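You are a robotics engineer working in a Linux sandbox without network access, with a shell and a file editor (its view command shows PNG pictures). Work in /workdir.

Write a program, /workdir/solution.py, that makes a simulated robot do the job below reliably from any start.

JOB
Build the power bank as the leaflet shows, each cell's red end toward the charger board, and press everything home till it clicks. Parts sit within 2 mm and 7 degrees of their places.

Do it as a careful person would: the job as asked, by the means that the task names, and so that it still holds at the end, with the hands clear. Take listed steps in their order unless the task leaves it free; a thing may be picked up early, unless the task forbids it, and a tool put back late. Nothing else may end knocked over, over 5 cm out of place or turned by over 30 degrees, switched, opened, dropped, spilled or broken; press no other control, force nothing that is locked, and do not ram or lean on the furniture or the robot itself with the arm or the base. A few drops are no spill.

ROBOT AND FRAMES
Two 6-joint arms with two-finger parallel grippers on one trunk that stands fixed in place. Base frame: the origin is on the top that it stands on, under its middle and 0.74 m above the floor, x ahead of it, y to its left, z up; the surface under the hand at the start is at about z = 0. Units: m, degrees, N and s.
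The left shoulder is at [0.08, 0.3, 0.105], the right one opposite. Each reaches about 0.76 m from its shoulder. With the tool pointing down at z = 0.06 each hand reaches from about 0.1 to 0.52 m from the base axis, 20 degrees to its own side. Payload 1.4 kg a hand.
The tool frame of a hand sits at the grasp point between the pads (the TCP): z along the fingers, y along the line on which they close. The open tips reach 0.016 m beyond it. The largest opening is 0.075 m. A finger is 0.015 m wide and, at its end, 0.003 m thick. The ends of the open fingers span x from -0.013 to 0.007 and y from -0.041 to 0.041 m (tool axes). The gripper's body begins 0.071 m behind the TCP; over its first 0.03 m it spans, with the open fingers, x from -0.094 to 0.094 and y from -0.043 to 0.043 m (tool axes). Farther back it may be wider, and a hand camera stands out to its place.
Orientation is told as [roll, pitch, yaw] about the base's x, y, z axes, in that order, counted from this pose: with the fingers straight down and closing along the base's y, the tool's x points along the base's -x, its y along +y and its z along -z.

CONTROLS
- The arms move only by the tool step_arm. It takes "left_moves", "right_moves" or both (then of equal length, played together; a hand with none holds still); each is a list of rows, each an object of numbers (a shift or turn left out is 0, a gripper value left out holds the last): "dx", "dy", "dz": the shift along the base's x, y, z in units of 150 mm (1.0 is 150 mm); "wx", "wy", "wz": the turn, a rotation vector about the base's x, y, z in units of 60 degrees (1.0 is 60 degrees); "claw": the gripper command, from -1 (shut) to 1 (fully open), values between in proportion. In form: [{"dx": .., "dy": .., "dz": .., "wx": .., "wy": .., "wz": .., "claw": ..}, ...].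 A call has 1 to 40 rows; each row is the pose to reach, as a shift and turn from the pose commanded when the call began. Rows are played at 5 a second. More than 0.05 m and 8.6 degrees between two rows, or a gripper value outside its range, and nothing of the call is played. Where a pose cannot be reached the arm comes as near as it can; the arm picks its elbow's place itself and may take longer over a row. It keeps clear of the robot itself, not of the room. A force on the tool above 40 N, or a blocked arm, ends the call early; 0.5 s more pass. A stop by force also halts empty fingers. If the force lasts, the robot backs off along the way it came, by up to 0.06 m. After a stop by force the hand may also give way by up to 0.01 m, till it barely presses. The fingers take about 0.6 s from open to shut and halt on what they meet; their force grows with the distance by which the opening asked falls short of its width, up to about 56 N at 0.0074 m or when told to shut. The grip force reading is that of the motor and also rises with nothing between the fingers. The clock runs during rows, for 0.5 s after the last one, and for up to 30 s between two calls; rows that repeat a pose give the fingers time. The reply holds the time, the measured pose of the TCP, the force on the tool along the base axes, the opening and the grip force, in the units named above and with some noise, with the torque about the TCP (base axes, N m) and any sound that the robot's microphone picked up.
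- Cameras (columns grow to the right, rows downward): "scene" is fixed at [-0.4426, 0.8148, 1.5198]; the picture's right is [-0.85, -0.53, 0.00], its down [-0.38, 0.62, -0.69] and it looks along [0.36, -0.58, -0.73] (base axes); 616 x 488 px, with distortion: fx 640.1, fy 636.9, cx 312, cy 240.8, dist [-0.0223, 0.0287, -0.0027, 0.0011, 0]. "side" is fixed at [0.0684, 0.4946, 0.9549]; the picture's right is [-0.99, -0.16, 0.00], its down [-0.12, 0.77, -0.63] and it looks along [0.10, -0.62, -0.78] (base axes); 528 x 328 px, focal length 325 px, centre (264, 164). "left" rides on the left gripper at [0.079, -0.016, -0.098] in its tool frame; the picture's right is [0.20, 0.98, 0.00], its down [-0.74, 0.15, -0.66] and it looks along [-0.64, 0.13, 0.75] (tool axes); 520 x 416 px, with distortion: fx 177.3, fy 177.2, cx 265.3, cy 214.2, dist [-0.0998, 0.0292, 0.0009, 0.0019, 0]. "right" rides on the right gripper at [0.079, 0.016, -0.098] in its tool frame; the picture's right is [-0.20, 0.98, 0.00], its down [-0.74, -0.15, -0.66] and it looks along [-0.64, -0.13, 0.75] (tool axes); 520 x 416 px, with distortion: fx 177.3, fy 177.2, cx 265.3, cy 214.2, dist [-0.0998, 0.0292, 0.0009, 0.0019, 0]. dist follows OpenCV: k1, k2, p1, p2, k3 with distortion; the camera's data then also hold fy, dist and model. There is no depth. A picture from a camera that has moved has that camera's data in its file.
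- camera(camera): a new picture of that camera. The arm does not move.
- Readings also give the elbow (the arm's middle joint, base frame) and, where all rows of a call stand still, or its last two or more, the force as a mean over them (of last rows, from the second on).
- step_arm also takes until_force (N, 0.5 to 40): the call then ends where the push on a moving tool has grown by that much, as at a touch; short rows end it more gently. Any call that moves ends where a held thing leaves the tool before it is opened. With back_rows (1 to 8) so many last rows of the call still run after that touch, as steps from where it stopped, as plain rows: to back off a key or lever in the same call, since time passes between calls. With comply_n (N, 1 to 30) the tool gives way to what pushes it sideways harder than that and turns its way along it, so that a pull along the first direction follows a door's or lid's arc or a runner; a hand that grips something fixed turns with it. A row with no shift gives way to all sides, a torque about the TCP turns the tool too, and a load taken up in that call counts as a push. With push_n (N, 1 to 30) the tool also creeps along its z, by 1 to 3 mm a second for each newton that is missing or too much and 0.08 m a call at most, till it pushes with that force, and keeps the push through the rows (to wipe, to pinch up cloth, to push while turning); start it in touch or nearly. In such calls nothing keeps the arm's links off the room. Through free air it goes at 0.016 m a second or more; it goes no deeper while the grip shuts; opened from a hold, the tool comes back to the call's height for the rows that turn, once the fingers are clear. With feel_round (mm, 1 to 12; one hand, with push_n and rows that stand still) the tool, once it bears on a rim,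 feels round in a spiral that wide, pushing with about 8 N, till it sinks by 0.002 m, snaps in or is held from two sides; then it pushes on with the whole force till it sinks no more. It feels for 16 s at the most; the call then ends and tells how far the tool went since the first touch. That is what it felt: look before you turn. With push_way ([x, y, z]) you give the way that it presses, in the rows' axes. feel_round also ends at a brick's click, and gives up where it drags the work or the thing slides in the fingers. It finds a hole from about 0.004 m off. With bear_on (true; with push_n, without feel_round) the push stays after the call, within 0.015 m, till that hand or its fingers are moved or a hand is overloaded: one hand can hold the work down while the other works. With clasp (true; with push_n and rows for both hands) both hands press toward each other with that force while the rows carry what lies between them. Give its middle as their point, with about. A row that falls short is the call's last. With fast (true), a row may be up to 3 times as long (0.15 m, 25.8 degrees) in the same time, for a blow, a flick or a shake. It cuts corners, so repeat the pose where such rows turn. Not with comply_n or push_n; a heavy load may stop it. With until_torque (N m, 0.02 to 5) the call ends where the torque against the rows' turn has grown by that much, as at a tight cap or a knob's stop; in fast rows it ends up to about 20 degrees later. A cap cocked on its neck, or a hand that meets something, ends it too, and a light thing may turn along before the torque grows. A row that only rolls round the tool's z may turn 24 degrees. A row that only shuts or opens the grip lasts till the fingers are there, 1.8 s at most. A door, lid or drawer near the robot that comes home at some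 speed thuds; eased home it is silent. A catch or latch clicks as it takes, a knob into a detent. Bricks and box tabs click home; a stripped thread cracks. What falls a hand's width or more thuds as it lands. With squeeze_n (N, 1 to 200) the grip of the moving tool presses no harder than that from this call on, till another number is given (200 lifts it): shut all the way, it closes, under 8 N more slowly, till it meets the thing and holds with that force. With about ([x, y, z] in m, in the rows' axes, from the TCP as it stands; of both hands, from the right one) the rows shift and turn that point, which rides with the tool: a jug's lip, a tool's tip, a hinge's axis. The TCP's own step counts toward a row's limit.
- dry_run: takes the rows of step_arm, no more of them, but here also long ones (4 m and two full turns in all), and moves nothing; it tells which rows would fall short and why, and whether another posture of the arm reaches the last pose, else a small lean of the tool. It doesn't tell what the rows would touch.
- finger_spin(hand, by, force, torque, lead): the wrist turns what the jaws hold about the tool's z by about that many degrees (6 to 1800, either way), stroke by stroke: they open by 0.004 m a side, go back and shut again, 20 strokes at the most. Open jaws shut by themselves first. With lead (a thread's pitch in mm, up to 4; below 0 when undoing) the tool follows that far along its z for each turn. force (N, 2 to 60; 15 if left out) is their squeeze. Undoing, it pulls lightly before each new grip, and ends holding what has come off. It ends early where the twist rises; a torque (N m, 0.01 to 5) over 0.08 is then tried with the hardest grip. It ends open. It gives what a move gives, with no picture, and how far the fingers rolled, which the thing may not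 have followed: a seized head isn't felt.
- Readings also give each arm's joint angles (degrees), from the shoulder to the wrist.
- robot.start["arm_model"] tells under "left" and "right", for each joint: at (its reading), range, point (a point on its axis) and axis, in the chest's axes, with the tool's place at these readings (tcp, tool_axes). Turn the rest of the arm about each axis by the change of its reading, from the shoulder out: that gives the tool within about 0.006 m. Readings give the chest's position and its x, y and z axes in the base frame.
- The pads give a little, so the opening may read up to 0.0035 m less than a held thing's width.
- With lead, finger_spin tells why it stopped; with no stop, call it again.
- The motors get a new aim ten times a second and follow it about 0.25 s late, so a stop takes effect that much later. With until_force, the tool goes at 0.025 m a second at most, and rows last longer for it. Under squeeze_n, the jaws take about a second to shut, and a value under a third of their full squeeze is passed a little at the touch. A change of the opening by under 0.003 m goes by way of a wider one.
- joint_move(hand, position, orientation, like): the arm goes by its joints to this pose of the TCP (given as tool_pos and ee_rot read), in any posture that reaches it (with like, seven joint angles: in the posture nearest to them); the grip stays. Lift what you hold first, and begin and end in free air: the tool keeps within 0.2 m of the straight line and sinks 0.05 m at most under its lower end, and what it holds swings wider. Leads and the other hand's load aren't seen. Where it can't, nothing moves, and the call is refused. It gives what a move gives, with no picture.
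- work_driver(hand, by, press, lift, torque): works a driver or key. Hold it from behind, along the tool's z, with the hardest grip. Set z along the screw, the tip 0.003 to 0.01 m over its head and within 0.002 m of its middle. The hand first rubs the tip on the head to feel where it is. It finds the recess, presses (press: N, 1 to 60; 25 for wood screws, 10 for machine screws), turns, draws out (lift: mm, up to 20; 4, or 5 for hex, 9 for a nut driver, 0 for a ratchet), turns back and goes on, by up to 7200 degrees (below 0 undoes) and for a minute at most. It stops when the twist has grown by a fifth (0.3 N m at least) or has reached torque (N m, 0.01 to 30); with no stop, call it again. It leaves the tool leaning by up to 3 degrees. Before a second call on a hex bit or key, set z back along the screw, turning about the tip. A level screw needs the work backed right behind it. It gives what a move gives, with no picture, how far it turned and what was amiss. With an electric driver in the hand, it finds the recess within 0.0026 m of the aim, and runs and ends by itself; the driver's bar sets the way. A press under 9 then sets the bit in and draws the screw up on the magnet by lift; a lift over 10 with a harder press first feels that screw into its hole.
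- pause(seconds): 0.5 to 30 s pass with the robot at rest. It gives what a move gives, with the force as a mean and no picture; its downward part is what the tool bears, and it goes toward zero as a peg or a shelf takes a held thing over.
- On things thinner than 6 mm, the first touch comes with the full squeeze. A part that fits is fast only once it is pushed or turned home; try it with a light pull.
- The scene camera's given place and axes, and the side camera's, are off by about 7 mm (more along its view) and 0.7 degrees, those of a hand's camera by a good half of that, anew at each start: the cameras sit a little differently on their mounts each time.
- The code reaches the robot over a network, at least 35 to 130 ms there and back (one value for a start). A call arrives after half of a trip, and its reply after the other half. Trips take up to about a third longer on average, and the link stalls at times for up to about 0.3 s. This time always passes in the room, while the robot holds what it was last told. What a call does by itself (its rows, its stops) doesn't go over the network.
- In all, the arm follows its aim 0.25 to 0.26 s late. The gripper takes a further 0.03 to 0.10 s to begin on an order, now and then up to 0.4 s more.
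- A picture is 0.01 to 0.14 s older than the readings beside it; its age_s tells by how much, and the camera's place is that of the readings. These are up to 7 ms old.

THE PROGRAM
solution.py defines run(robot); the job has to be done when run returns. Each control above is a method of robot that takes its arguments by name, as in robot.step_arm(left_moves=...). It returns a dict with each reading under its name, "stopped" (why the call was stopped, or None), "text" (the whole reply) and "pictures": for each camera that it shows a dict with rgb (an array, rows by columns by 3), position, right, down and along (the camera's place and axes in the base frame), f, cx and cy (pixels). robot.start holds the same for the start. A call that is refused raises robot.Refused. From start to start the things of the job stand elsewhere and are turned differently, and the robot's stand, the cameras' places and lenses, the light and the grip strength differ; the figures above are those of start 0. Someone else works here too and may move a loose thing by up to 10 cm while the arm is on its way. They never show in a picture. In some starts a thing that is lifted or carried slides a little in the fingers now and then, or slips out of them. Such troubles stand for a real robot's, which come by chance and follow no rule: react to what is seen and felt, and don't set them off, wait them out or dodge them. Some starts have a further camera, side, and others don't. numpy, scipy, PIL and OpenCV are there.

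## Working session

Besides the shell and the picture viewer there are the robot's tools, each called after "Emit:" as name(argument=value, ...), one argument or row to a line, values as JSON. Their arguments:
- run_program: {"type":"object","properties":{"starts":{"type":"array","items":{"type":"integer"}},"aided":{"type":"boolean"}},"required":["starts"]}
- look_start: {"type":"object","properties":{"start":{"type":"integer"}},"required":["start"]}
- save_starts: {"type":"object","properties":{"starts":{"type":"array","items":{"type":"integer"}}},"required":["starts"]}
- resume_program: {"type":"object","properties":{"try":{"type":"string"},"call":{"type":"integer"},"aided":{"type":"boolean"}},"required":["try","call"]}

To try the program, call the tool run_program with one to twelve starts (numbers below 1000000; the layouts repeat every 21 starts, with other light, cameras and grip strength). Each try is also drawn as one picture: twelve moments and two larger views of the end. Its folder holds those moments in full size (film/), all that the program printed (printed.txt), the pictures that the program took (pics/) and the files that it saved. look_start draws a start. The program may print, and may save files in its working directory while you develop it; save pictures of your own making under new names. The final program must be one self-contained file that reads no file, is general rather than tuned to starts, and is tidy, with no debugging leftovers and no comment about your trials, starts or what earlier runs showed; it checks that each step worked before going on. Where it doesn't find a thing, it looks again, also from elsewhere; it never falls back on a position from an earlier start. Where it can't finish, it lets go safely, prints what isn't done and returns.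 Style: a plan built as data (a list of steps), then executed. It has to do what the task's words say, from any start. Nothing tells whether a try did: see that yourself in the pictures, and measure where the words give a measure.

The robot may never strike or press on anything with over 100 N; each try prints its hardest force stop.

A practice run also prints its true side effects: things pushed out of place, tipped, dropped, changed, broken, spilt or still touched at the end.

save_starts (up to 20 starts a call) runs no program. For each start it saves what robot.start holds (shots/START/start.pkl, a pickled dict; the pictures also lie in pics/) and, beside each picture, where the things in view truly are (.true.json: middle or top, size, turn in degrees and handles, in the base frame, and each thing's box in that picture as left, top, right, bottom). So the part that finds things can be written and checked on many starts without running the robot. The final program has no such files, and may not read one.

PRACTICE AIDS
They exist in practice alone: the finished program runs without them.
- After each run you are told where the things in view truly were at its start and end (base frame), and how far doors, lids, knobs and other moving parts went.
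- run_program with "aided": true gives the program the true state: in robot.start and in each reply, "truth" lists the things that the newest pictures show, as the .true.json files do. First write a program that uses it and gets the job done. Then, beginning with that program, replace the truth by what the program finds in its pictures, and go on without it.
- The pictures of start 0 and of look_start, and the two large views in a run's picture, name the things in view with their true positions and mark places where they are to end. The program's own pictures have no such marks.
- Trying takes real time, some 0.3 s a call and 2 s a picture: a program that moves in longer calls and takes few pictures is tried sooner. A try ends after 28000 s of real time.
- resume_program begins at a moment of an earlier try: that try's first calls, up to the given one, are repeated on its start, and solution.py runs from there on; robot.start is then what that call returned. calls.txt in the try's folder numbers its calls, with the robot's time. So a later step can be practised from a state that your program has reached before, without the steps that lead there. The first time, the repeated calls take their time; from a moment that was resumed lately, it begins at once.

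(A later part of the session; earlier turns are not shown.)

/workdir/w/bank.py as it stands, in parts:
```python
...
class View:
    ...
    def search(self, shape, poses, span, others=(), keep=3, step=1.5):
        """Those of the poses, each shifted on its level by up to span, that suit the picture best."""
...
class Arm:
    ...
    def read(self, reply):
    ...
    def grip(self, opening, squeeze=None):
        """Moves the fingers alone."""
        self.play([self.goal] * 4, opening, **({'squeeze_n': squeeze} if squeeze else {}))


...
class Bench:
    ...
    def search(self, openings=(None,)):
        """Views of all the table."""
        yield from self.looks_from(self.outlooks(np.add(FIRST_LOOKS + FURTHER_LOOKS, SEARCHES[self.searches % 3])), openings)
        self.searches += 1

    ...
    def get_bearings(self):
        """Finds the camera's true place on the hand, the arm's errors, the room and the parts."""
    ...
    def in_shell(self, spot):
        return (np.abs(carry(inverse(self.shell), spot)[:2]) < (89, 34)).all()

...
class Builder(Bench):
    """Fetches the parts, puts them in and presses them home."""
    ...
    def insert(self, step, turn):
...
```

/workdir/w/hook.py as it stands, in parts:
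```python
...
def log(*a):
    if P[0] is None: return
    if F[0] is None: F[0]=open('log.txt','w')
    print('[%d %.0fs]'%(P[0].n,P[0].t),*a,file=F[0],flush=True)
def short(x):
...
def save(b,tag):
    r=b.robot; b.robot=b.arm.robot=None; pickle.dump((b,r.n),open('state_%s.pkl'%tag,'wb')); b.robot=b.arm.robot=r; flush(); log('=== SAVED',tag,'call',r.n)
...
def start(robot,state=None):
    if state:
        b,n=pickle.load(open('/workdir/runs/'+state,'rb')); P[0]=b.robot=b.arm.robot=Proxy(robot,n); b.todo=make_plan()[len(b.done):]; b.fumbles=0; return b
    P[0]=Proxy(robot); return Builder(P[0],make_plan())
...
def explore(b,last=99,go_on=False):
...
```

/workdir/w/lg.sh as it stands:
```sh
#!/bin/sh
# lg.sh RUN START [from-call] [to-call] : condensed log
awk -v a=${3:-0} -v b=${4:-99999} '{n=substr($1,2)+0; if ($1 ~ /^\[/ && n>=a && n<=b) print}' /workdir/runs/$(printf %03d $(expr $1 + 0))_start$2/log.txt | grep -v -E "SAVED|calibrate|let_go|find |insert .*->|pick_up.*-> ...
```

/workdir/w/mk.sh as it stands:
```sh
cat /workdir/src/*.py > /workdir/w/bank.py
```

```bash
cd /workdir; cat src/i_work.py
```

```text
# ---------------------------------------------------------------- the work

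SQUEEZE = 15
STROKE = 40
SHELL_SIDES = Edges.joined(rectangle((-89, 89), (-34, 34), 5, 'white', 5)).points


@dataclass
class Step:
    """A part to put in.

    place: its seat in the shell's frame.
    stages: the poses, counted from the seat, through which it goes in; the first is clear of everything.
    presses: the points of it to press on, each with these forces (N) in turn.
    clicks: whether it clicks when it is home.
    peeps: how far aside to hold it for a look at the shell.
    """
    name: str
    kind: str
    place: tuple
    stages: list
    presses: list
    forces: tuple
    clicks: bool = True
    peeps: tuple = (0,)


class Builder(Bench):
    """Fetches the parts, puts them in and presses them home."""

    def __init__(self, robot, todo):
        super().__init__(robot, todo)
        self.placed, self.taken_from, self.fumbles = False, None, 0

    def landings(self, step, hold, grip):
        return landings(self.room, step.kind, hold, grip, [self.seat(step) @ stage for stage in step.stages], self.assembly())

    def turn_for(self, step, hold, grip):
        """The turn with which a part that is held so can go to its seat, or None."""
        for _, turn in self.landings(step, hold, grip)[:3]:
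            if self.can_reach(*(self.seat(step) @ step.stages[k] @ turn @ hold for k in (0, -1))):
                return turn
        return None

    def has_headroom(self, hand):
        """Whether the hand's body is over bare table wherever it comes as low as the holders."""
        balls = carry(hand, HAND_BALLS[headroom(hand) < 22, :3])
        return all(self.bare[length((TABLE - ball)[..., :2]) < 22].all() for ball in balls)

    def options(self, part, step):
        """Picks of the part, the easiest first: the cost, the pick, and how often the part has to be laid down on its way."""
        def rate(cost, pick):
            key = pick.hold.tobytes()
            if key not in costs:
                costs[key] = min((cost for cost, _ in self.landings(step, pick.hold, pick.grip)), default=np.inf)
            stops = 0 if costs[key] < np.inf else max(stops_for(part.kind, pick.hold), pick.stops)
            cost += RESTAGING * (stops - pick.stops) if stops else costs[key]
            cost += 3 * sum(np.allclose(pick.hold, hold) for hold in part.tried)
            hand = part.pose @ pick.reach
            return [(cost + 2 * RESTAGING * (not self.has_headroom(hand)), pick, stops)] if stops < 4 and headroom(hand).min() > 3 else []

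        costs, ways = {}, picks(self.room, part.kind, part.pose, self.others(part))
        if part.kind in ('cap', 'display') and self.in_shell(part.middle):
            ways = itertools.chain(ways, lane_picks(self.room, part.kind, part.pose, self.shell, self.others(part)))
        return cheapest_first(ways, rate)

    def lies_on_seat(self, part, step, height=3):
        error = min((offset(twin, self.seat(step)) for twin in twins(step.kind, part.pose)), key=length)
        return part.kind == step.kind and length(error[:2]) < 1.8 and error[2] < height and length(error[3:]) < 9

    def check_fallen_in(self, part):
        """A part that has fallen onto its own seat is left there, and so is one that has clicked into a later seat."""
        for step in self.todo if self.arm.clicked else self.todo[:1]:
            if part.strayed and self.fumbles < 3 and self.lies_on_seat(part, step):
                self.todo.sort(key=lambda other: other is not step)
                self.loose.remove(part)
                self.placed = True
                raise Trouble(f'the {part.kind} has fallen onto a seat')

    def choose(self, step):
        """Finds a part for the step and looks at it closely; returns that part, its fit, and how to pick it."""
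        for _ in range(8):
            part = self.find(step.kind)
            if fit := self.locate(part):
                self.check_fallen_in(part)
                for _, pick, stops in itertools.islice(self.options(part, step), 100):
                    if (self.can_reach(part.pose @ pick.reach, opening=pick.opening) and
                            (stops or self.turn_for(step, pick.hold, pick.grip) is not None)):
                        part.tried.append(pick.hold)
                        return part, fit, pick
                gap = SHAPES[part.kind].distance(carry(inverse(part.pose) @ self.shell, SHELL_SIDES)).min()
                if gap < 12 and not self.in_shell(part.middle):
                    self.misplaced = True
                    raise Trouble(f'the {part.kind} lies too close to the shell')
                part.spurned = self.in_shell(part.middle) or not self.rake(part, step)
        raise Missing(f'no {step.kind} was found that can be reached')

    def strokes(self, part, step):
        """Ways to push a part to where it can be picked, each after its cost: the shut hand's first pose, and its shift."""
        others, flat = self.others(part), laid_flat(part.pose)
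        flat = raised(flat, underside(part.kind, part.pose) - underside(part.kind, flat))
        for shift in (STROKE * direction(way) for way in range(0, 360, 30)):
            pushed = Part(part.kind, frame(shift) @ flat)
            corners = carry(pushed.pose, SHAPES[part.kind].corners)
            if (not any(np.allclose(frame(shift), old) for old in part.tried) and
                    all(shape.distance(carry(inverse(pose), corners)).min() > 5 for shape, pose in others) and
                    (best := next(self.options(pushed, step), None))):
                rough = 1 - self.bare[length((TABLE - pushed.middle)[..., :2]) < 15].sum() / 28
                for cost, hand in itertools.islice(pushes(self.room, part, shift, others), 5):
                    yield cost + best[0] / 4 + 8 * rough + 20 * (not self.has_headroom(hand)), hand, shift

    def rake(self, part, step):
        """Pushes a part that cannot be gripped where it lies a little way along; tells whether there was a way to."""
        self.loose.remove(part)
        strokes = sorted(self.strokes(part, step), key=first)
        self.loose.append(part)
        for _, hand, shift in strokes:
            if self.can_reach(hand, end := frame(shift) @ hand, opening=0):
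                part.tried.append(frame(shift))
                part.strayed = True
                self.travel(drawn_back(hand, load_of(0), CRUISE - 10), 0)
                self.arm.glide(hand, shake=0.6)
                self.arm.glide(end, pace=3)
                part.pose = frame(0.8 * shift) @ part.pose
                self.withdraw(frame(-0.1 * shift) @ end)
                return True
        return False

    def is_handy(self, shell, limit):
        """Whether the arm's strain stays under the limit at all the seats still to fill, with the shell lying so."""
        return all(any(self.room.strain(seat @ grip.hold(), load_of(grip.width, step.kind, grip.hold())) < limit
                       for seat in twins(step.kind, shell @ frame(step.place))
                       for grip in GRIPS[step.kind] if grip.fits and not grip.cost) for step in self.todo)

    def choose_shell(self, step):
        """If the shell lies awkwardly or in the way, and there is a better place: the shell, its fit, and how to pick it."""
        if self.misplaced or not self.is_handy(self.shell, 2.6):
            self.find_shell()
            self.misplaced = False
            shell = Part('shell', self.shell)
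            for _, pick in itertools.islice(picks(self.room, 'shell', self.shell, self.others(shell)), 12):
                if (self.can_reach(self.shell @ pick.reach, opening=75) and
                        self.resting_place(step, shell, pick.hold, pick.grip) is not None):
                    return shell, Fit(self.shell, ARM_SLACK), pick
        return None

    def close_in(self, part, far, pick):
        """Brings the open fingers to just over the part, and sights it from there."""
        def near():
            top = carry(part.pose, SHAPES[part.kind].corners)[:, 2].max()
            return drawn_back(part.pose @ pick.reach, load_of(pick.opening), top + 7)

        self.travel(near() @ frame((0, 0, -12)), pick.opening)
        for _ in range(3):
            self.arm.settle(near(), within=1.2)
            view = self.look()
            doubt = far.doubt + ARM_SLACK * (1, 1, 0.1, 0, 0, 1)
            close = view.fit(LOOKS[part.kind], far.pose, doubt, self.others(part), reach=3)
            if close.seen > 0.3 and close.support < 0.3:
                raise Trouble(f'the {part.kind} has moved')
            if close.support > 0.68:
                part.pose = close.pose
            if length((inverse(view.hand) @ near())[:2, 3]) < 1.8:
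                break

    def gripping(self, grip):
        return max(1.5, grip.width - 4.5) < self.arm.opening

    def pick_up(self, part, pick):
        arm, hand, roomy = self.arm, part.pose @ pick.reach, pick.opening > pick.grip.width + 7
        arm.glide(hand, pace=6, shake=0.6 * roomy)
        arm.make_up(hand, 1.6)
        if pick.grip.width < 6:
            arm.grip(pick.grip.width + 1.3, SQUEEZE)
        arm.grip(0, SQUEEZE)
        part.strayed, self.taken_from = True, hand
        if not self.gripping(pick.grip) or arm.opening > pick.widest:
            arm.grip(pick.opening)
            raise Trouble(f'the grip on the {part.kind} failed')
        slip = (inverse(hand) @ arm.pose)[:3, 3] * (1, 0, 1)
        self.loose = [other for other in self.loose if other is not part]
        self.held, self.grip, self.fumbles = replace(part, pose=inverse(pick.hold @ frame(slip))), pick.grip, 0
        arm.glide(raised(hand, 12))

    def bare_poses(self, kind, rest):
        """Poses in which a thing would lie on bare table with room all round, the handiest first."""
        spots = TABLE[::3, ::3]
        shell = SHAPES['shell'].distance(carry(inverse(self.shell), TABLE))
        free = self.bare | (shell < 8) if kind == 'shell' else self.bare & (shell > 0)
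        for part in self.loose:
            if part.worth:
                free &= SHAPES[part.kind].distance(carry(inverse(part.pose), TABLE + (0, 0, part.middle[2]))) > 2
        room = 5 * cv2.distanceTransform(np.pad(free, 1).astype(np.uint8), cv2.DIST_L2, 5)[1:-1, 1:-1]
        turns, costs = [frame(turn=(0, 0, yaw)) @ rest for yaw in range(0, 360, 15)], []
        for turn in turns:
            outline = cv2.convexHull(np.rint(carry(turn, SHAPES[kind].corners)[:, 1::-1] / 5).astype(np.int32) + 20)
            margin = cv2.erode(room, cv2.fillConvexPoly(np.zeros((41, 41), np.uint8), outline, 1))[::3, ::3]
            out = spots - self.arm.chain.foot
            cost = np.abs(length(out) - 250) / 60 + np.abs(unit(out) @ turn[:3, 0]) / 2
            if kind == 'shell':
                cost += length(spots - self.shell[:3, 3]) / 60 + angle_between(turn[:3, 0], self.shell[:3, 0]) / 90
            costs.append(np.where((margin > 12) & (spots[..., 0] > 10) & (spots[..., 1] < -20), cost + np.maximum(25 - margin, 0) / 5, np.inf))
        for index in np.argsort(costs, axis=None)[:np.isfinite(costs).sum()]:
            k, i, j = np.unravel_index(index, np.shape(costs))
            yield frame(spots[i, j]) @ turns[k]

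    def resting_place(self, step, thing, hold, grip):
        """A pose on the bare table for a thing that is held so, if possible one that takes the work further; or None."""
        def within_reach(pose):
            hand = pose @ hold
            return (self.room.strain(hand, load) < limit and self.room.strain(drawn_back(hand, load, CRUISE), load) < limit and
                    finger_room(hand, (opening,), self.others(thing)) > 2 and self.has_headroom(hand))

        def helps(pose):
            if thing.kind == 'shell':
                return self.is_handy(pose, 1.8)
            return next(self.options(Part(thing.kind, laid_flat(pose)), step), [np.inf])[-1] < stops

        load, opening = load_of(grip.width, thing.kind, hold), min(grip.width + 10, 75)
        for rest, stops in rests(thing.kind, hold):
            limit = 4 if tilt(rest @ hold) < 30 else 12
            poses, others = itertools.tee(filter(within_reach, itertools.islice(self.bare_poses(thing.kind, rest), 3000)))
            poses = itertools.chain(filter(helps, itertools.islice(poses, 1000 if thing.kind == 'shell' else 60)), others if self.held else ())
            for pose in itertools.islice(poses, 40):
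                if self.can_reach(pose @ hold, opening=opening):
                    return pose
        return None

    def put_down(self, step):
        """Lays the held thing on the table."""
        kind = self.held.kind
        for _ in range(5):
            if (pose := self.resting_place(step, self.held, inverse(self.held.pose), self.grip)) is None:
                break
            self.travel(raised(pose @ inverse(self.held.pose), CRUISE))
            view = self.look()
            self.sight_held(view, GRIPPED)
            under = carry(pose, SHAPES[kind].corners) * (1, 1, 0)
            shown = view.shows_table(under[view.in_sight(under, self.in_hand(view))])
            if not len(shown) or shown.mean() > 0.8:
                hand = pose @ inverse(self.held.pose)
                hand = raised(hand, max(0, 0.5 - finger_room(hand, (self.grip.width,), [], 0)))
                self.arm.settle(raised(hand, 6), within=1.5)
                self.arm.glide(hand, pace=4)
                self.arm.grip(max(self.grip.width, self.arm.opening) + 10)
                self.leave(laid_flat(pose))
                return self.withdraw(hand)
            self.votes[0, length((TABLE - pose[:3, 3])[..., :2]) < 20] = 1
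        raise Trouble(f'there is no room to lay the {kind} down')

    def leave(self, pose):
        """Takes note that the thing that was held now lies at about this pose."""
        if self.held.kind == 'shell':
            self.shell = levelled(pose)
        else:
            self.loose.append(replace(self.held, pose=pose, worth=20))
        self.held = None

    def withdraw(self, hand):
        self.arm.glide(drawn_back(hand, self.load(), 36))

    def fetch(self, step):
        """Gets a part into the hand so that it can go to its seat; returns its turn there."""
        for _ in range(5):
            if not self.held:
                part, far, pick = self.choose_shell(step) or self.choose(step)
                self.close_in(part, far, pick)
                self.pick_up(part, pick)
            if self.held.kind == step.kind and not self.misplaced and (turn := self.turn_for(step, inverse(self.held.pose), self.grip)) is not None:
                return turn
            self.put_down(step)
        raise Trouble(f'the {step.kind} cannot be turned to suit its seat')

    def hand_at(self, step, stage, turn):
        """The hand's pose for a stage of the step, as low as the fingers have room to go."""
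        hand = self.seat(step) @ stage @ turn @ inverse(self.held.pose)
        return raised(hand, min(22, drop_height(hand, self.grip, self.assembly())))

    def peep(self, step, turn, aside):
        """Carries the part over the shell, and sights both; returns the shell's pose."""
        for _ in range(3):
            hand = self.hand_at(step, frame((0, aside, 0)) @ step.stages[0], turn)
            self.travel(raised(hand, max(0, CRUISE - 2 - carry(hand, self.load())[:, 2].min())))
            view = self.look()
            if not self.sight_held(view, GRIPPED):
                raise Trouble(f'the {step.kind} is not where it was gripped')
            if self.sight_shell(view):
                return self.shell
            self.find_shell()
        raise Trouble('the shell is not seen from over the seat')

    def align(self, step, turn):
        """Brings the held part to just over its seat."""
        poses = []
        for aside in step.peeps:
            with contextlib.suppress(Unreachable):
                poses.append(self.peep(step, turn, aside))
        if not poses or length(offset(poses[0], poses[-1])) > 5:
            raise Trouble('the shell has moved')
        self.shell = nudged(poses[0], offset(poses[-1], poses[0]) / 2)
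        for _ in range(5):
            self.arm.settle(self.hand_at(step, step.stages[0], turn), within=0.5)
            view = self.look()
            if not self.sight_held(view, STEADY) or not (any(step.peeps) or self.sight_shell(view)):
                raise Trouble(f'the {step.kind} or the shell has moved')
            if length(offset(view.hand, self.hand_at(step, step.stages[0], turn))[:2]) < 0.6:
                break

    def lower(self, hand):
        """Moves the held part on in short stretches, shaking it in; tells whether it got there."""
        start = self.arm.chain.pose(self.arm.goal)
        way = offset(hand, start)
        for share in np.linspace(0, 1, int(length(way[:3]) / 8) + 2)[1:]:
            pose = nudged(start, share * way)
            for shake in (0.6, 1):
                self.arm.glide(pose, pace=4, shake=shake)
                if self.arm.pose[2, 3] - pose[2, 3] < 2.3:
                    break
            else:
                return False
        return True

    def kept_in_grip(self):
        """Whether the held part has stayed put between the pads, as far as a picture tells."""
        before = self.held.pose
        self.sight_held(self.look(), STEADY, self.assembly())
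        change = offset(self.held.pose, before)
        return length(change[:3]) < 2.5 and length(change[3:]) < 6

    def insert(self, step, turn):
        self.align(step, turn)
        hands = [self.hand_at(step, stage, turn) for stage in step.stages[1:]]
        lowered = all(map(self.lower, hands))
        if lowered and len(hands) == 1:
            self.arm.make_up(raised(hands[0], self.arm.pose[2, 3] - hands[0][2, 3]), 0.8)
        if not (lowered and self.kept_in_grip() or self.arm.clicked):
            raise Trouble(f'the {step.kind} does not go in')
        self.held, self.placed = None, True
        self.arm.grip(self.grip.width + self.grip.slack)
        self.withdraw(hands[-1])

    def pressing_pose(self, step, point):
        """The shut hand on a point of the seated part; it keeps clear of the rest, and crosses a part that is thin."""
        def cost(hand):
            thin = np.ptp(carry(inverse(hand) @ self.seat(step), SHAPES[step.kind].corners)[:, 1]) < 6
            return (self.room.strain(hand, load_of(0)) + length(offset(hand, now)[3:]) / 60 + tilt(hand) / 6 +
                    9 * thin + 9 * (finger_room(hand, (0,), self.assembly()) < 0.3))

        now = self.arm.pose
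        return min((self.seat(step) @ Grip(point, yaw, 0, -2).hold(pitch)
                    for yaw in range(0, 360, 90) for pitch in either_way((0, 12, 24))), key=cost)

    def press(self, step, point):
        """Presses on a point of the part with the shut fingertips, harder each time, until it clicks.

        Tells whether the fingertips met the part at the height that it has on its seat.
        """
        arm, hand, load = self.arm, self.pressing_pose(step, point), load_of(0)
        near, heard = drawn_back(hand, load, max(hand[2, 3] + 8, 31)), len(arm.sounds)
        if length(offset(near, arm.pose)[3:]) > 30:
            self.travel(drawn_back(hand, load, CRUISE), 0)
        arm.settle(near, 0, within=1)
        arm.glide(hand, pace=4)
        level = True
        for force in step.forces:
            if len(arm.sounds) > heard or not level:
                break
            arm.push(hand, force)
            level = -4.5 < arm.pose[2, 3] - hand[2, 3] < 3.5
        arm.play([arm.solve(hand)])
        self.withdraw(hand)
        return level

    def seems_placed(self, step):
        """Whether a picture leaves it likely that the part lies on its seat."""
        view = self.look()
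        self.sight_shell(view)
        fit = view.fit(LOOKS[step.kind], self.seat(step), SEATED, self.assembly())
        return fit.support > 0.3 or fit.seen < 0.3

    def fasten(self, step):
        """Presses the placed part home; tells whether it is there."""
        arm = self.arm
        level = all(arm.clicked or self.seems_placed(step) and self.press(step, point) for point in step.presses)
        if 'pop' in arm.sounds and arm.sounds.count('snap') < 2 and step.kind != 'lid':
            self.mend()
        self.fumbles += arm.sounds.count('pop')
        return arm.clicked or level and not step.clicks

    def mend(self):
        """A pop may have come from a part that was seated earlier: presses on these, the latest first, until one clicks back."""
        arm, heard = self.arm, len(self.arm.sounds)
        for step in reversed(self.done):
            if step.clicks and arm.fastened(heard) < 1:
                self.press(step, step.presses[-1])
        mended = arm.fastened(heard) > 0
        del arm.sounds[heard:]
        if mended:
            arm.sounds.remove('pop')

    def examine(self, step):
        """Looks at a part that was not felt to go home; tells whether it is home all the same.

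        Unless it lies well and is worth pressing again, it counts as loose.
        """
        if step.kind != 'lid':
            self.find_shell()
        part = Part(step.kind, self.seat(step), 20, strayed=True)
        self.loose.append(part)
        self.fumbles += 1
        self.placed = bool(self.locate(part)) and self.lies_on_seat(part, step) and (self.fumbles < 3 or not step.clicks)
        if self.placed:
            self.loose.remove(part)
        return self.placed and not step.clicks

    def recover(self):
        """After a mishap: rises clear and finds the arm's aim again; notes a part that is lost, or needs a new grip."""
        arm, hand = self.arm, self.arm.pose
        with contextlib.suppress(Trouble):
            arm.grip(0 if self.held or arm.opening < 1.5 else arm.opening + 3)
        with contextlib.suppress(Trouble):
            arm.settle(drawn_back(hand, self.load(), CRUISE), within=1, tries=4)
        self.fumbles += 1
        if self.held and not self.gripping(self.grip):
            pose = laid_flat(hand @ self.held.pose)
            self.misplaced |= self.held.kind == 'shell'
            self.leave(raised(pose, 11 * self.in_shell(pose[:3, 3]) - underside(self.held.kind, pose)))
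        elif self.held and self.fumbles > 2:
            self.grip = replace(self.grip, fits=False)

    def do_next(self):
        """Carries the next step out, trying again after each mishap; returns that step."""
        self.placed, self.arm.sounds, patience = False, [], 12
        while patience > 0:
            step, patience = self.todo[0], patience - 1
            try:
                if not self.placed:
                    turn = self.fetch(step)
                    self.arm.sounds = []
                    self.insert(step, turn)
                if self.fasten(step) or self.examine(step):
                    if self.arm.fastened() < step.clicks:
                        print(f'{step.name}: a part has popped loose and has not clicked back')
                    self.done.append(self.todo.pop(0))
                    return step
            except Trouble as trouble:
                print(f'{step.name}: {trouble}')
                patience -= 3 * isinstance(trouble, Missing)
                self.recover()
        raise Trouble(f'the {step.name} could not be put in')

    def stand_clear(self):
        """Lays down what the hand still holds, if need be where it came from, and lifts the hand away."""
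        if self.held:
            with contextlib.suppress(Trouble):
                self.put_down(self.todo[0])
        if self.held:
            with contextlib.suppress(Trouble):
                self.travel(raised(self.taken_from, 1))
                self.arm.grip(self.grip.width + 6)
                self.held = None
        with contextlib.suppress(Trouble):
            next(self.looks_from([raised(pose, 30) for pose in self.outlooks(FIRST_LOOKS)]), None)
```

```bash
cd /workdir; cat > w/sol_skew.py <<'EOF'
import sys; sys.path.insert(0,'/workdir/w')
from hook import *
import hook, re
N=int(re.search(r'start(\d+)',os.getcwd()).group(1))
left={'skew':2 if N in (152,157,159,161) else 0}
prev=Builder.options
def options(s,part,step):
    o=prev(s,part,step)
    if left['skew']>0 and part.kind=='cell' and part in s.loose and not s.in_shell(part.middle):
        left['skew']-=1; log('FORCED SKEW',short(part))
        return (x for x in o if x[1].grip.width==18 and x[1].opening>42)
    return o
Builder.options=options
@guarded
def run(robot):
    b=start(robot); b.get_bearings(); save(b,0); explore(b)
EOF
sh w/mk.sh; cp w/sol_skew.py solution.py; python -c "
import numpy as np
for s in (0,28,45):
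    k=np.radians(s); print((18+13*np.sin(k))/np.cos(k))"
```

```text
18.0
27.298483524001924
38.45584412271571
```

Emit:
run_program(
  starts=[152,153,154,155,156,157,158,159,160,161,162,163],
  aided=true,
)

```text
start 152: the simulator could not run this start; take another

start 153: the simulator could not run this start; take another

start 154: the simulator could not run this start; take another

start 155: the simulator could not run this start; take another

start 156: the simulator could not run this start; take another

start 157: the simulator could not run this start; take another

start 158: the simulator could not run this start; take another

start 159: the simulator could not run this start; take another

start 160: the simulator could not run this start; take another

start 161: the simulator could not run this start; take another

start 162: the simulator could not run this start; take another

start 163: the simulator could not run this start; take another
```

```bash
cd /workdir; ls runs | tail -5; ls -la runs/052* 2>/dev/null | head -30; df -h /workdir /tmp; free -m; ps aux --sort=-%mem | head -8; du -sh runs
```

```text
052_start159
052_start160
052_start161
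052_start162
052_start163
runs/052_start152:
total 31376
drwxr-xr-x   4 agent agent   4096 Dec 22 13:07 .
drwxr-xr-x 176 agent agent   4096 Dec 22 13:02 ..
drwxr-xr-x   2 agent agent  12288 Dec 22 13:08 .link
-rw-r--r--   1 agent agent  17974 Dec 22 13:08 log.txt
drwxr-xr-x   2 agent agent   4096 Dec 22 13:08 pics
-rw-r--r--   1 agent agent      0 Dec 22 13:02 printed.txt
-rw-r--r--   1 agent agent    600 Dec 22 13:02 solution.py
-rw-r--r--   1 agent agent 341159 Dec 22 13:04 state_0.pkl
-rw-r--r--   1 agent agent 341257 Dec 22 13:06 state_1.pkl
-rw-r--r--   1 agent agent 340987 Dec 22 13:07 state_2.pkl
-rw-r--r--   1 agent agent 654848 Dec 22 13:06 v100.pkl
-rw-r--r--   1 agent agent 654848 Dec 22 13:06 v103.pkl
-rw-r--r--   1 agent agent 654848 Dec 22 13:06 v105.pkl
-rw-r--r--   1 agent agent 654848 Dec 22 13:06 v108.pkl
-rw-r--r--   1 agent agent 654848 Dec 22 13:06 v111.pkl
-rw-r--r--   1 agent agent 654299 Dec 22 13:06 v113.pkl
-rw-r--r--   1 agent agent 653219 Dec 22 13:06 v116.pkl
-rw-r--r--   1 agent agent 673876 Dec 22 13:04 v12.pkl
-rw-r--r--   1 agent agent 652076 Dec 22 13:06 v125.pkl
-rw-r--r--   1 agent agent 660540 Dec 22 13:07 v128.pkl
-rw-r--r--   1 agent agent 663808 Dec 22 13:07 v131.pkl
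-rw-r--r--   1 agent agent 652667 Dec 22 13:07 v139.pkl
-rw-r--r--   1 agent agent 654846 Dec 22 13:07 v147.pkl
-rw-r--r--   1 agent agent 654299 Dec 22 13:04 v15.pkl
-rw-r--r--   1 agent agent 653217 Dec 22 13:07 v150.pkl
-rw-r--r--   1 agent agent 653217 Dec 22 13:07 v153.pkl
-rw-r--r--   1 agent agent 653217 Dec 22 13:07 v156.pkl
-rw-r--r--   1 agent agent 652667 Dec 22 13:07 v160.pkl
Filesystem      Size  Used Avail Use% Mounted on
/dev/vda        252G   16G   66G  20% /
/dev/vda        252G   16G   66G  20% /
               total        used        free      shared  buff/cache   available
Mem:            3984         376        3157          13         710        3608
Swap:              0           0           0
USER       PID %CPU %MEM    VSZ   RSS TTY      STAT START   TIME COMMAND
root         1  1.4  0.3  66396 14016 ?        S<Ll 12:19   0:43 /process_api --firecracker-init --addr 0.0.0.0:2024 --max-ws-buffer-size 32768 --block-local-connections --log-vsock-port 5002 --control-vsock-port 5001 --listen-vsock-port 2024 --tcp-readiness-only --auth-required
agent     3548  0.0  0.1   5756  4708 ?        Ss   12:30   0:00 bash /dev/fd/3
agent     4493  0.0  0.1   7112  4232 ?        R    13:08   0:00 ps aux --sort=-%mem
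agent     4494  0.0  0.0   7696  3208 ?        S    13:08   0:00 head -8
agent     4483  0.0  0.0   5756  2932 ?        S    13:08   0:00 bash /dev/fd/3
agent     4484  0.0  0.0   5496  2508 ?        S    13:08   0:00 bash /dev/fd/3
14G	runs
```

```bash
cd /workdir/w; W=230 sh lg.sh 52 161 165 245 | tail -60
```

```text
170 fused flat(2) (v167 v170) False -> (2.00 Fit(P(150.5,-346.0,0.8 h165.6 t0.1) s1.00 v1.00)) 
170 locate Fit(P(150.5,-346.0,0.8 h165.6 t0.1) s1.00 v1.00) EST (26.6,-135.0,8.3) y-109 t0 TRUE (25.4,-134.7,8.0) y-109 t0 foot0
171 ?? dry 25 right hand would fall short: row 21, 22, 23, 24, 25 (row 21: the arm would meet the robot's body; short by 0.008 m and 0.0 degrees; no clear posture reaches the last pose from here)
172 ?? dry 25 right hand would fall short: row 21, 22, 23, 24, 25 (row 21: the arm would meet the robot's body; short by 0.013 m and 0.0 degrees; no clear posture reaches the last pose from here; it does with the tool turned by [6
173 ?? dry 26 right hand would fall short: row 26 (row 26: the arm would meet the robot's body; short by 0.007 m and 1.0 degrees; no clear posture reaches the last pose from here; it does with the tool turned by [3.0, 14.0, 3.0] d
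174 ?? dry 26 right hand would fall short: row 26 (row 26: the arm would meet the robot's body; short by 0.007 m and 1.0 degrees; no clear posture reaches the last pose from here; it does with the tool turned by [3.0, 14.0, 3.0] d
175 ?? dry 28 right hand would fall short: row 26, 27, 28 (row 26: the arm would meet the robot's body; short by 0.014 m and 0.0 degrees; no clear posture reaches the last pose from here; it does with the tool turned by [3.0, 15.0
176 ?? dry 28 right hand would fall short: row 26, 28 (row 26: the arm would meet the robot's body; short by 0.012 m and 0.0 degrees; no clear posture reaches the last pose from here; it does with the tool turned by [3.0, 15.0, 0.
177 ?? dry 23 right hand would fall short: row 23 (row 23: the arm would meet the robot's body; short by 0.005 m and 1.0 degrees; no clear posture reaches the last pose from here; it does with the tool turned by [-2.0, 15.0, 3.0] 
178 ?? dry 25 right hand would fall short: row 21, 22, 23, 24, 25 (row 21: the arm would meet the robot's body; short by 0.011 m and 0.0 degrees; no clear posture reaches the last pose from here; it does with the tool turned by [-
179 ?? dry 28 right hand would fall short: row 25, 26, 27, 28 (row 25: the arm would meet the robot's body; short by 0.003 m and 0.0 degrees; no clear posture reaches the last pose from here; it does with the tool turned by [3.0, 
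180 ?? dry 25 right hand would fall short: row 22, 23, 24, 25 (row 22: the arm would meet the robot's body; short by 0.012 m and 0.0 degrees; no clear posture reaches the last pose from here)
181 ?? dry 22 right hand would fall short: row 19, 20, 22 (row 19: the arm would meet the robot's body; short by 0.005 m and 0.0 degrees; no clear posture reaches the last pose from here)
182 ?? dry 23 right hand would fall short: row 23 (row 23: the arm would meet the robot's body; short by 0.006 m and 1.0 degrees; no clear posture reaches the last pose from here)
183 ?? dry 25 right hand would fall short: row 21, 22, 23, 24, 25 (row 21: the arm would meet the robot's body; short by 0.015 m and 1.0 degrees; no clear posture reaches the last pose from here; it does with the tool turned by [-
184 ?? dry 22 right hand would fall short: row 19, 20, 22 (row 19: the arm would meet the robot's body; short by 0.007 m and 0.0 degrees; no clear posture reaches the last pose from here)
185 ?? dry 26 right hand would fall short: row 26 (row 26: the arm would meet the robot's body; short by 0.008 m and 1.0 degrees; no clear posture reaches the last pose from here; it does with the tool turned by [3.0, 14.0, 3.0] d
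188 choose display Pick(P(1.0,0.4,9.2 h-68.0 t20.0) y90 w14 o32 ())) 
192 close_in Fit(P(151.1,-346.2,0.7 h165.7 t0.1) s0.95 v1.00)
193 make_up P(150.1,-346.3,9.9 h97.7 t20.1) 1.60 err [-0.2 -0.14 0.41] F [-0.3 0.7 -0.5]
194 grip 0 15 15.4
200 sight_held v200 True s0.58 v0.70) held P(-2.3,-0.0,7.2 h-90.0 t0.9) EST (-71.0,0.2,50.2) y-1 t1 TRUE (-70.0,3.1,46.0) y-1 t1 foot38
202 sight_held v202 True s0.87 v0.59) held P(-2.4,-0.0,7.3 h-90.0 t1.1) EST (-73.7,2.6,35.9) y0 t0 TRUE (-74.8,5.5,32.0) y1 t1 foot24
204 sight_held v204 True s0.88 v0.60) held P(-2.4,-0.0,7.3 h-90.0 t1.1) EST (-74.3,2.9,35.6) y0 t0 TRUE (-73.8,5.5,32.0) y0 t2 foot24
206 sight_held v206 True s0.90 v0.60) held P(-2.4,-0.0,7.4 h-90.0 t1.1) EST (-73.3,2.5,35.5) y-0 t0 TRUE (-72.9,4.4,32.0) y0 t1 foot24
208 sight_held v208 True s0.92 v0.60) held P(-2.5,-0.0,7.4 h-90.0 t1.2) EST (-73.5,3.0,37.0) y0 t0 TRUE (-72.8,5.4,34.0) y0 t1 foot26
211 glide P(277.5,-235.5,17.2 h-175.3 t1.4) err [ 1. 0.5 5.76] F [ 0.2 -0.2 4.5]
212 glide P(277.5,-235.5,17.2 h-175.3 t1.4) err [ 0.91 0.72 5.77] F [-0.7 0.3 3.8]
212 lower -> False 
212 MISHAP the display does not go in
213 grip 0 13.6
214 recover 
219 sight_held v219 True s0.83 v0.60) held P(-2.6,-0.0,7.7 h-90.0 t0.9) EST (-74.1,3.8,49.4) y0 t0 TRUE (-73.8,5.2,46.0) y1 t1 foot38
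222 sight_held v222 True s0.91 v0.60) held P(-2.7,-0.0,7.7 h-90.0 t0.9) EST (-72.9,2.4,35.7) y-0 t0 TRUE (-73.0,3.1,33.0) y1 t1 foot25
224 sight_held v224 True s0.95 v0.60) held P(-2.8,-0.0,7.8 h-90.0 t1.0) EST (-73.5,2.5,36.2) y-0 t0 TRUE (-73.0,3.1,33.0) y1 t1 foot25
227 sight_held v227 True s0.90 v0.60) held P(-2.8,-0.0,7.8 h-90.0 t1.0) EST (-73.6,1.5,35.5) y-0 t0 TRUE (-74.0,2.2,33.0) y1 t1 foot25
230 sight_held v230 True s0.88 v0.60) held P(-2.9,-0.0,7.8 h-90.0 t1.2) EST (-74.4,2.8,35.8) y0 t0 TRUE (-74.0,3.2,33.0) y1 t1 foot25
233 glide P(276.9,-235.1,18.3 h-175.3 t1.1) err [ 1.63 0.34 4.96] F [1.5 0.1 4.5]
234 glide P(276.9,-235.1,18.3 h-175.3 t1.1) err [ 0.96 0.77 4.78] F [ 0.4 -0.8 3. ]
234 lower -> False 
234 MISHAP the display does not go in
235 grip 0 13.6
236 recover 
241 sight_held v241 True s0.89 v0.79) held P(-2.6,-0.0,7.9 h-90.0 t0.4) EST (-73.9,3.4,49.3) y-0 t0 TRUE (-74.7,6.5,47.0) y0 t1 foot39
```

```bash
cd /workdir/w; W=230 sh lg.sh 52 157 150 255 | grep -n -B14 -A12 MISHAP | cut -c1-230
```

```text
12-170 fused flat(2) (v167 v170) False -> (1.73 Fit(P(128.8,-278.4,0.7 h-156.1 t0.1) s0.98 v1.00)) 
13-170 locate Fit(P(128.8,-278.4,0.7 h-156.1 t0.1) s0.98 v1.00) EST (-27.5,-145.6,8.0) y-58 t0 TRUE (-28.2,-144.3,8.0) y-58 t0 foot0
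14-171 ?? dry 14 right hand would fall short: row 10, 11, 12, 13, 14 (row 10: the arm would meet the robot's body; short by 0.014 m and 1.0 degrees; no clear posture reaches the last pose from here; it does with the tool turned by
15-172 ?? dry 12 right hand would fall short: row 10, 11, 12 (row 10: the arm would meet the robot's body; short by 0.013 m and 0.0 degrees; no clear posture reaches the last pose from here)
16-173 ?? dry 14 right hand would fall short: row 9, 10, 11, 12, 13, 14 (row 9: the arm would meet the robot's body; short by 0.005 m and 2.0 degrees; no clear posture reaches the last pose from here; it does with the tool turned 
17-176 choose display Pick(P(0.9,2.1,9.3 h-68.0 t25.9) y90 w14 o32 ())) 
18-180 close_in Fit(P(128.6,-278.8,0.7 h-156.1 t0.1) s0.98 v1.00)
19-181 make_up P(128.6,-281.1,10.0 h135.8 t25.8) 1.60 err [-0.46 -0.14 0.68] F [ 0.2 0.5 -0.2]
20-182 grip 0 15 13.7
21-188 sight_held v188 True s0.84 v0.73) held P(-2.8,-0.0,13.0 h-90.0 t26.5) EST (-71.1,1.1,46.9) y-0 t3 TRUE (-71.0,2.1,49.0) y-3 t4 foot40
22-191 sight_held v191 True s0.92 v0.73) held P(-2.9,-0.0,12.9 h-90.0 t27.0) EST (-73.5,3.3,36.8) y-0 t0 TRUE (-74.1,2.7,38.0) y-2 t5 foot29
23-193 make_up P(284.8,-255.0,25.8 h171.7 t26.7) 0.80 err [ 0.7 -0.26 0.] F [ 0.1 -0.4 -0.8]
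24-194 sight_held v194 True s0.85 v0.66) held P(-0.1,-0.0,11.0 h-90.0 t23.5) EST (-73.9,2.2,23.1) y0 t3 TRUE (-74.2,3.7,22.0) y-2 t5 foot13
25-194 kept_in_grip -> False 
26:194 MISHAP the display does not go in
27-195 grip 0 13.7
28-196 recover 
29-201 sight_held v201 True s0.94 v0.75) held P(-1.0,-0.0,10.1 h-90.0 t27.3) EST (-73.0,3.2,47.2) y-0 t3 TRUE (-72.3,4.0,45.0) y-2 t4 foot37
30-203 sight_held v203 True s0.78 v0.77) held P(-1.0,-0.0,10.1 h-90.0 t27.7) EST (-74.0,2.8,36.3) y-0 t0 TRUE (-75.1,2.6,34.0) y-2 t5 foot26
31-206 sight_held v206 True s0.88 v0.77) held P(0.9,-0.0,9.2 h-90.0 t24.3) EST (-73.7,0.9,38.1) y-0 t4 TRUE (-74.0,1.7,35.0) y-2 t5 foot26
32-209 sight_held v209 True s0.71 v0.77) held P(-0.6,-0.0,9.2 h-90.0 t28.0) EST (-73.5,4.5,35.0) y0 t4 TRUE (-73.4,4.8,32.0) y-1 t4 foot24
33-212 sight_held v212 True s0.90 v0.76) held P(-0.6,-0.0,9.2 h-90.0 t28.2) EST (-73.0,2.0,35.4) y-0 t0 TRUE (-73.0,1.9,33.0) y-2 t5 foot24
34-215 sight_held v215 True s0.76 v0.77) held P(-0.6,-0.0,9.2 h-90.0 t28.4) EST (-74.2,2.0,36.4) y-0 t0 TRUE (-74.9,2.9,34.0) y-2 t5 foot25
35-217 make_up P(283.1,-254.6,25.9 h172.5 t28.2) 0.80 err [ 0.62 -0.17 0.] F [ 0.1 0.5 -0.6]
36-218 sight_held v218 True s0.78 v0.72) held P(-0.5,-0.0,9.3 h-90.0 t28.4) EST (-73.8,3.3,24.9) y-0 t0 TRUE (-74.0,4.0,22.0) y-2 t5 foot13
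37-219 grip 16.60 16.5
38-221 seems_placed display -> True 
```

```bash
cd /workdir/w; cat held.py | head -40; grep -n "def sight_held" -A32 ../src/h_bench.py; grep -n "^GRIPPED\|^STEADY\|^SEATED\|^ARM_SLACK" ../src/*.py
```

```text
from data import *
import re,collections
def pose_of(txt):
    return np.array(list(map(float,re.match(r'P\(([-\d.]+),([-\d.]+),([-\d.]+) h([-\d.]+) t([-\d.]+)\)',txt).groups())))
def episodes(d):
    """(kind, pick text, [view numbers])"""
    out=[]
    for l in open(d+'/log.txt'):
        if m:=re.search(r'pick_up ([a-z ]+)@.* (Pick\(.*\)) +-> ',l): out.append([m.group(1),m.group(2),[]])
        if (m:=re.search(r'sight_held v(\d+)',l)) and out: out[-1][2].append(int(m.group(1)))
    return out
def true_in_hand(v,kind):
    fs=[f for k,f in v.fits if k=='shell' and f.support>.7]
    sh=[t for t in v.truth or [] if 'bank shell' in t['name']]
    if not fs or not sh: return None
    M=inverse(v.hand)@max(fs,key=merit).pose@inverse(truth_pose(sh[0]))
    c=[(carry(M,1000*np.array(t['centre'])),t) for t in v.truth if NAME[kind] in t['name']]
    if not c: return None
    p,t=min(c,key=lambda x:length(x[0])); return p,t,M
if __name__=='__main__':
  R=collections.defaultdict(list)
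  for d in sorted(sum([glob.glob('/workdir/runs/%s_start*'%r) for r in sys.argv[1].split(',')],[])):
    for kind,pick,ns in episodes(d):
        rows=[]
        for n in ns[:4]:
            v=pickle.load(open(f'{d}/v{n}.pkl','rb')); r=true_in_hand(v,kind)
            fs=[f for k,f in v.fits if k==kind]
            if r is None or not fs: continue
            rows.append(np.r_[r[0],carry(inverse(v.hand)@fs[0].pose,SHAPES[kind].middle),fs[0].support,max(f.support for f in fs),r[1]['tilt']])
        if rows: R[kind].append((d[-11:],pick,np.array(rows)))
  for kind in R:
    if len(sys.argv)>2 and kind not in sys.argv[2]: continue
    print(kind)
    for d,pick,rows in R[kind][:30]: print('  ',d,pick[5:32],'true',rows[:2,:3].mean(0).round(1),'first-true',(rows[0,3:6]-rows[:2,:3].mean(0)).round(1),'sup',rows[0,6:8].round(2),'tilt',rows[:,8])
379:    def sight_held(self, view, doubt, others=()):
380-        """Updates the held part's pose in the hand from the view; tells whether it shows the part.
381-
382-        The pads keep the part square between them: it can only have slid along them or, if it is long, swung.
383-        """
384-        held, shape = self.held, SHAPES[self.held.kind]
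385-        pose = view.hand @ held.pose
386-        axes = np.kron(np.eye(2), view.hand[:3, :3])
387-        axes[:3, 3:] = np.radians(np.cross(axes[3:, 3:].T, pose[:3, 3] - view.hand[:3, 3])).T
388-        fit = view.fit(shape, pose, axes @ doubt @ axes.T, others)
389-        moved = abs(offset(inverse(view.hand) @ fit.pose, held.pose)[2]) > 1.3
390-        margin = 0.3 if 'strip' in held.kind else -0.01 if moved else 0.12
391-        if fit.support + margin < 0.97 or margin < 0:
392-            long = np.ptp(carry(held.pose, shape.corners)[:, 0]) > 40
393-            starts = [raised(view.hand @ frame(turn=(0, swing, 0)) @ held.pose, -drop)
394-                      for swing in (range(-24, 25, 6) if long else (0,)) for drop in range(-4, 11, 2)]
395-            wide = axes @ (SLID + long * SWUNG) @ axes.T
396-            slipped = max((view.fit(shape, pose, wide, others, start, 3)
397-                           for start in view.search(shape, starts, 0.5, others)), key=merit, default=fit)
398-            if slipped.support > fit.support + margin and slipped.seen > 0.24:
399-                fit = slipped
400-        if fit.support > 0.45:
401-            held.pose = nudged(held.pose, offset(inverse(view.hand) @ fit.pose, held.pose) * (1, 0, 1, 0, 1, 0))
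402-        return fit.support > 0.45
403-
404-
../src/h_bench.py:16:ARM_SLACK = spread(0.6, 0.6, 0.6, 0.3, 0.3, 0.3)
../src/h_bench.py:18:SEATED = spread(1, 1, 1.5, 2, 2, 2)
../src/h_bench.py:19:GRIPPED = spread(0.7, 0.6, 0.8, 0.7, 0.7, 0.9)
../src/h_bench.py:20:STEADY = spread(0.2, 0.6, 0.25, 0.7, 0.4, 0.9)
```

```bash
cd /workdir/w; cat > t110.py <<'EOF'
import re,glob,numpy as np,sys,collections
R=collections.defaultdict(list)
for d in sorted(glob.glob('../runs/04[5679]_*')+glob.glob('../runs/05*')):
    try: L=open(d+'/log.txt').read().split('\n')
    except: continue
    kind=None; cur=[]; 
    for l in L:
        m=re.search(r'pick_up (\w+( strip)?)@.*Pick\(P\(([^)]*)\)',l)
        if m: kind=m.group(1); pick=m.group(3); cur=[]; first=True
        m=re.search(r'sight_held.*held P\(([-\d.]+),([-\d.]+),([-\d.]+) h[-\d.]+ t([-\d.]+)\) EST \(([^)]*)\).*TRUE \(([^)]*)\)',l)
        if m: cur.append((np.array([float(m.group(i)) for i in (1,2,3,4)]),np.array(eval(m.group(5)))-np.array(eval(m.group(6)))))
        m=re.search(r'\] +insert .*',l)
        if m and cur and kind:
            ok='TROUBLE' not in l
            c=cur[:-1] if len(cur)>1 and ok else cur
            R[kind].append((d[8:],pick,c[-1][0],np.mean([e for _,e in c[1:] or c],axis=0),ok)); cur=[]
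np.set_printoptions(precision=1,suppress=True)
for k,v in R.items():
    E=np.array([x[3] for x in v]); print(k,len(v),'fail',sum(not x[4] for x in v),'median',np.median(E,0),'rms',np.sqrt(np.median(E**2,0))*1.48)
for x in R[sys.argv[1]]: print(*x)
EOF
python t110.py display
```

```text
board 58 fail 4 median [-0.4  0.1 -0.1] rms [1.  0.5 0.5]
cap 56 fail 2 median [-0.2  0.1  0. ] rms [0.5 0.7 0.5]
display 46 fail 3 median [-0.1 -0.1  0.6] rms [0.5 0.6 0.9]
red strip 40 fail 2 median [-0.2  0.1  0.3] rms [0.4 0.7 0.7]
yellow strip 38 fail 1 median [-0.2 -0.   0.2] rms [0.5 0.5 0.5]
black strip 39 fail 1 median [-0.   0.   0.5] rms [0.6 0.7 0.9]
cell 223 fail 2 median [ 0.8  0.1 -0.2] rms [1.2 0.5 0.7]
strap 84 fail 1 median [0.3 0.  0. ] rms [0.8 0.6 0.8]
lid 54 fail 10 median [0.4 0.2 1.2] rms [0.8 0.5 1.7]
046_start101 -0.0,-0.0,9.0 h90.0 t0.0 [0.6 0.  9.9 0.7] [0.5 0.4 0. ] True
046_start104 -0.0,-3.6,9.1 h-90.0 t12.0 [-5.7  0.   8.1 13.6] [-0.7  0.1  0.2] True
046_start84 0.0,3.0,9.0 h90.0 t0.0 [-2.   0.  10.3  0.6] [-0.1 -0.9  0.1] True
046_start85 0.0,0.0,9.0 h-90.0 t0.0 [-2.2 -0.   7.1  1.1] [ 0.1 -1.   1.3] True
046_start87 -0.0,-0.0,9.0 h90.0 t0.0 [0.7 0.  8.6 0.8] [ 0.  -0.2  0.9] True
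046_start90 0.0,-3.0,9.0 h-90.0 t0.0 [-3.2  0.   9.4  0.8] [-0.7 -0.3  0.6] True
046_start91 1.0,3.0,9.2 h90.0 t20.0 [-3.4  0.  10.1  1.6] [-0.6 -0.4  1.1] True
046_start92 0.0,-3.0,9.0 h-90.0 t0.0 [-3.2  0.   9.8  0.5] [-0.1  0.3  1.2] True
046_start95 -0.5,-1.2,9.3 h90.0 t25.9 [ 5.3 -0.   7.7 23.5] [0.2 1.5 0.6] True
046_start97 -0.5,-0.0,9.0 h90.0 t10.0 [ 0.3  0.  10.3  0.7] [0.1 0.6 0.7] True
046_start99 -0.0,-0.0,9.0 h90.0 t0.0 [-0.6  0.   9.3  0.8] [-0.1 -0.4  1.4] True
047_start109 1.0,-0.0,9.2 h90.0 t20.0 [-0.3 -0.   9.9  0.1] [-2.1 -1.   0.6] True
047_start112 1.0,3.0,9.2 h90.0 t20.0 [-2.8  0.   8.4  1. ] [0.4 0.7 0.2] True
047_start114 0.0,3.0,9.0 h90.0 t0.0 [-2.3  0.   8.6  0.4] [ 0.5 -0.1  0.6] True
047_start115 0.9,2.1,9.3 h-68.0 t25.9 [-3.8 -0.   8.8 29.2] [0.5 1.3 0.6] True
047_start117 -0.0,-0.0,9.0 h90.0 t0.0 [-1.3  0.   8.1  0.8] [-1.2  0.1  0.2] True
047_start119 1.0,0.4,9.2 h-68.0 t20.0 [-0.3  0.   9.8  0.5] [-0.1 -0.8  1.6] True
047_start120 -0.0,-0.0,9.0 h90.0 t0.0 [-0.4  0.   8.8  1.4] [-0.9 -0.5  0.3] True
047_start121 -0.0,-3.6,9.1 h-90.0 t12.0 [-5.5  0.   8.5 13.7] [-0.7  0.3  0.4] True
047_start123 -0.0,-0.0,9.0 h90.0 t0.0 [ 0.2  0.  10.3  1. ] [-0.1  1.   0.5] True
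047_start124 0.5,-0.0,9.0 h90.0 t10.0 [0.6 0.  9.5 0.6] [0.7 0.  1. ] True
050_start126 0.0,3.0,9.0 h90.0 t0.0 [-2.6  0.   9.7  1.4] [-0.3  0.9  1.4] True
050_start131 0.5,-0.6,9.1 h-90.0 t15.6 [-3.4  0.   9.  12.9] [ 0.   0.2 -0.7] True
050_start132 0.0,-3.0,9.0 h-90.0 t0.0 [-3.1  0.   8.8  1.3] [-1.   0.2  0.3] True
050_start136 -0.0,-0.0,9.0 h90.0 t0.0 [ 0.7  0.  10.   0.6] [ 0.5  0.7 -0.5] True
050_start211 0.0,0.0,9.0 h-90.0 t0.0 [ 0.5 -0.  10.5  0.4] [-0.4  0.6  0.3] True
050_start213 -0.0,-0.0,9.0 h90.0 t0.0 [-0.2  0.   9.6  0.9] [-0.  -0.4  0.9] True
050_start214 1.0,3.0,9.2 h90.0 t20.0 [-5.   0.   8.   1.4] [-0.2  0.1 -0.8] True
050_start217 1.0,3.0,9.2 h90.0 t20.0 [-3.   0.   9.6  0.8] [ 0.9 -0.1  0.3] True
050_start223 0.5,0.0,9.0 h-90.0 t10.0 [-0.1 -0.   9.7  0.4] [ 0.1 -1.6  0.9] True
050_start226 -0.5,-3.6,9.1 h-90.0 t15.6 [-5.   0.   7.7 13.5] [ 0.7 -0.4  0.6] True
050_start230 0.0,3.6,9.1 h90.0 t12.0 [-5.6  0.   8.1 12.9] [-1.  -0.4  0.1] True
051_start147 0.0,3.0,9.0 h90.0 t0.0 [-2.   0.   8.8  0.2] [-0.1  0.2  0.8] True
051_start148 0.0,0.0,9.0 h-90.0 t0.0 [-0.   0.   9.3  0.6] [0.  0.1 1.1] True
051_start149 -0.5,-0.0,9.0 h90.0 t10.0 [ 0.8  0.  10.   0.5] [ 0.  -0.6  0.9] True
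051_start150 -0.0,-0.0,9.0 h90.0 t0.0 [0.3 0.  9.5 1.2] [-0.   0.5  0.1] True
051_start151 1.0,-0.6,9.2 h90.0 t23.2 [ 2.4 -0.   9.4 10.8] [0.2 0.1 0.6] True
052_start155 -0.0,-3.6,9.1 h-90.0 t12.0 [-5.8  0.   7.8 14. ] [-0.5 -0.4  0.5] True
052_start157 0.9,2.1,9.3 h-68.0 t25.9 [-0.1 -0.  11.  23.5] [ 0.4 -0.5 -0.1] False
052_start157 0.9,2.1,9.3 h-68.0 t25.9 [-0.6 -0.   9.2 28.4] [ 0.4 -0.3  2.6] True
052_start158 -0.5,-1.2,9.3 h90.0 t25.9 [ 6.3 -0.   8.8 24.4] [ 0.3 -0.2  0.1] True
052_start159 -0.0,-0.0,9.0 h90.0 t0.0 [-0.6  0.   7.6  0.7] [-0.5 -1.4  1.2] True
052_start160 -0.0,-0.0,9.0 h90.0 t0.0 [ 0.5 -0.  10.1  1.1] [-0.1  1.5  0.1] True
052_start161 1.0,0.4,9.2 h-68.0 t20.0 [-2.5 -0.   7.4  1.2] [-0.1 -2.5  3.5] False
052_start161 1.0,0.4,9.2 h-68.0 t20.0 [-2.9 -0.   7.8  1.2] [-0.1 -0.6  2.8] False
052_start162 -0.0,-0.0,9.0 h90.0 t0.0 [ 0.4 -0.   9.4  0.9] [-0.2  0.1  0.5] True
```

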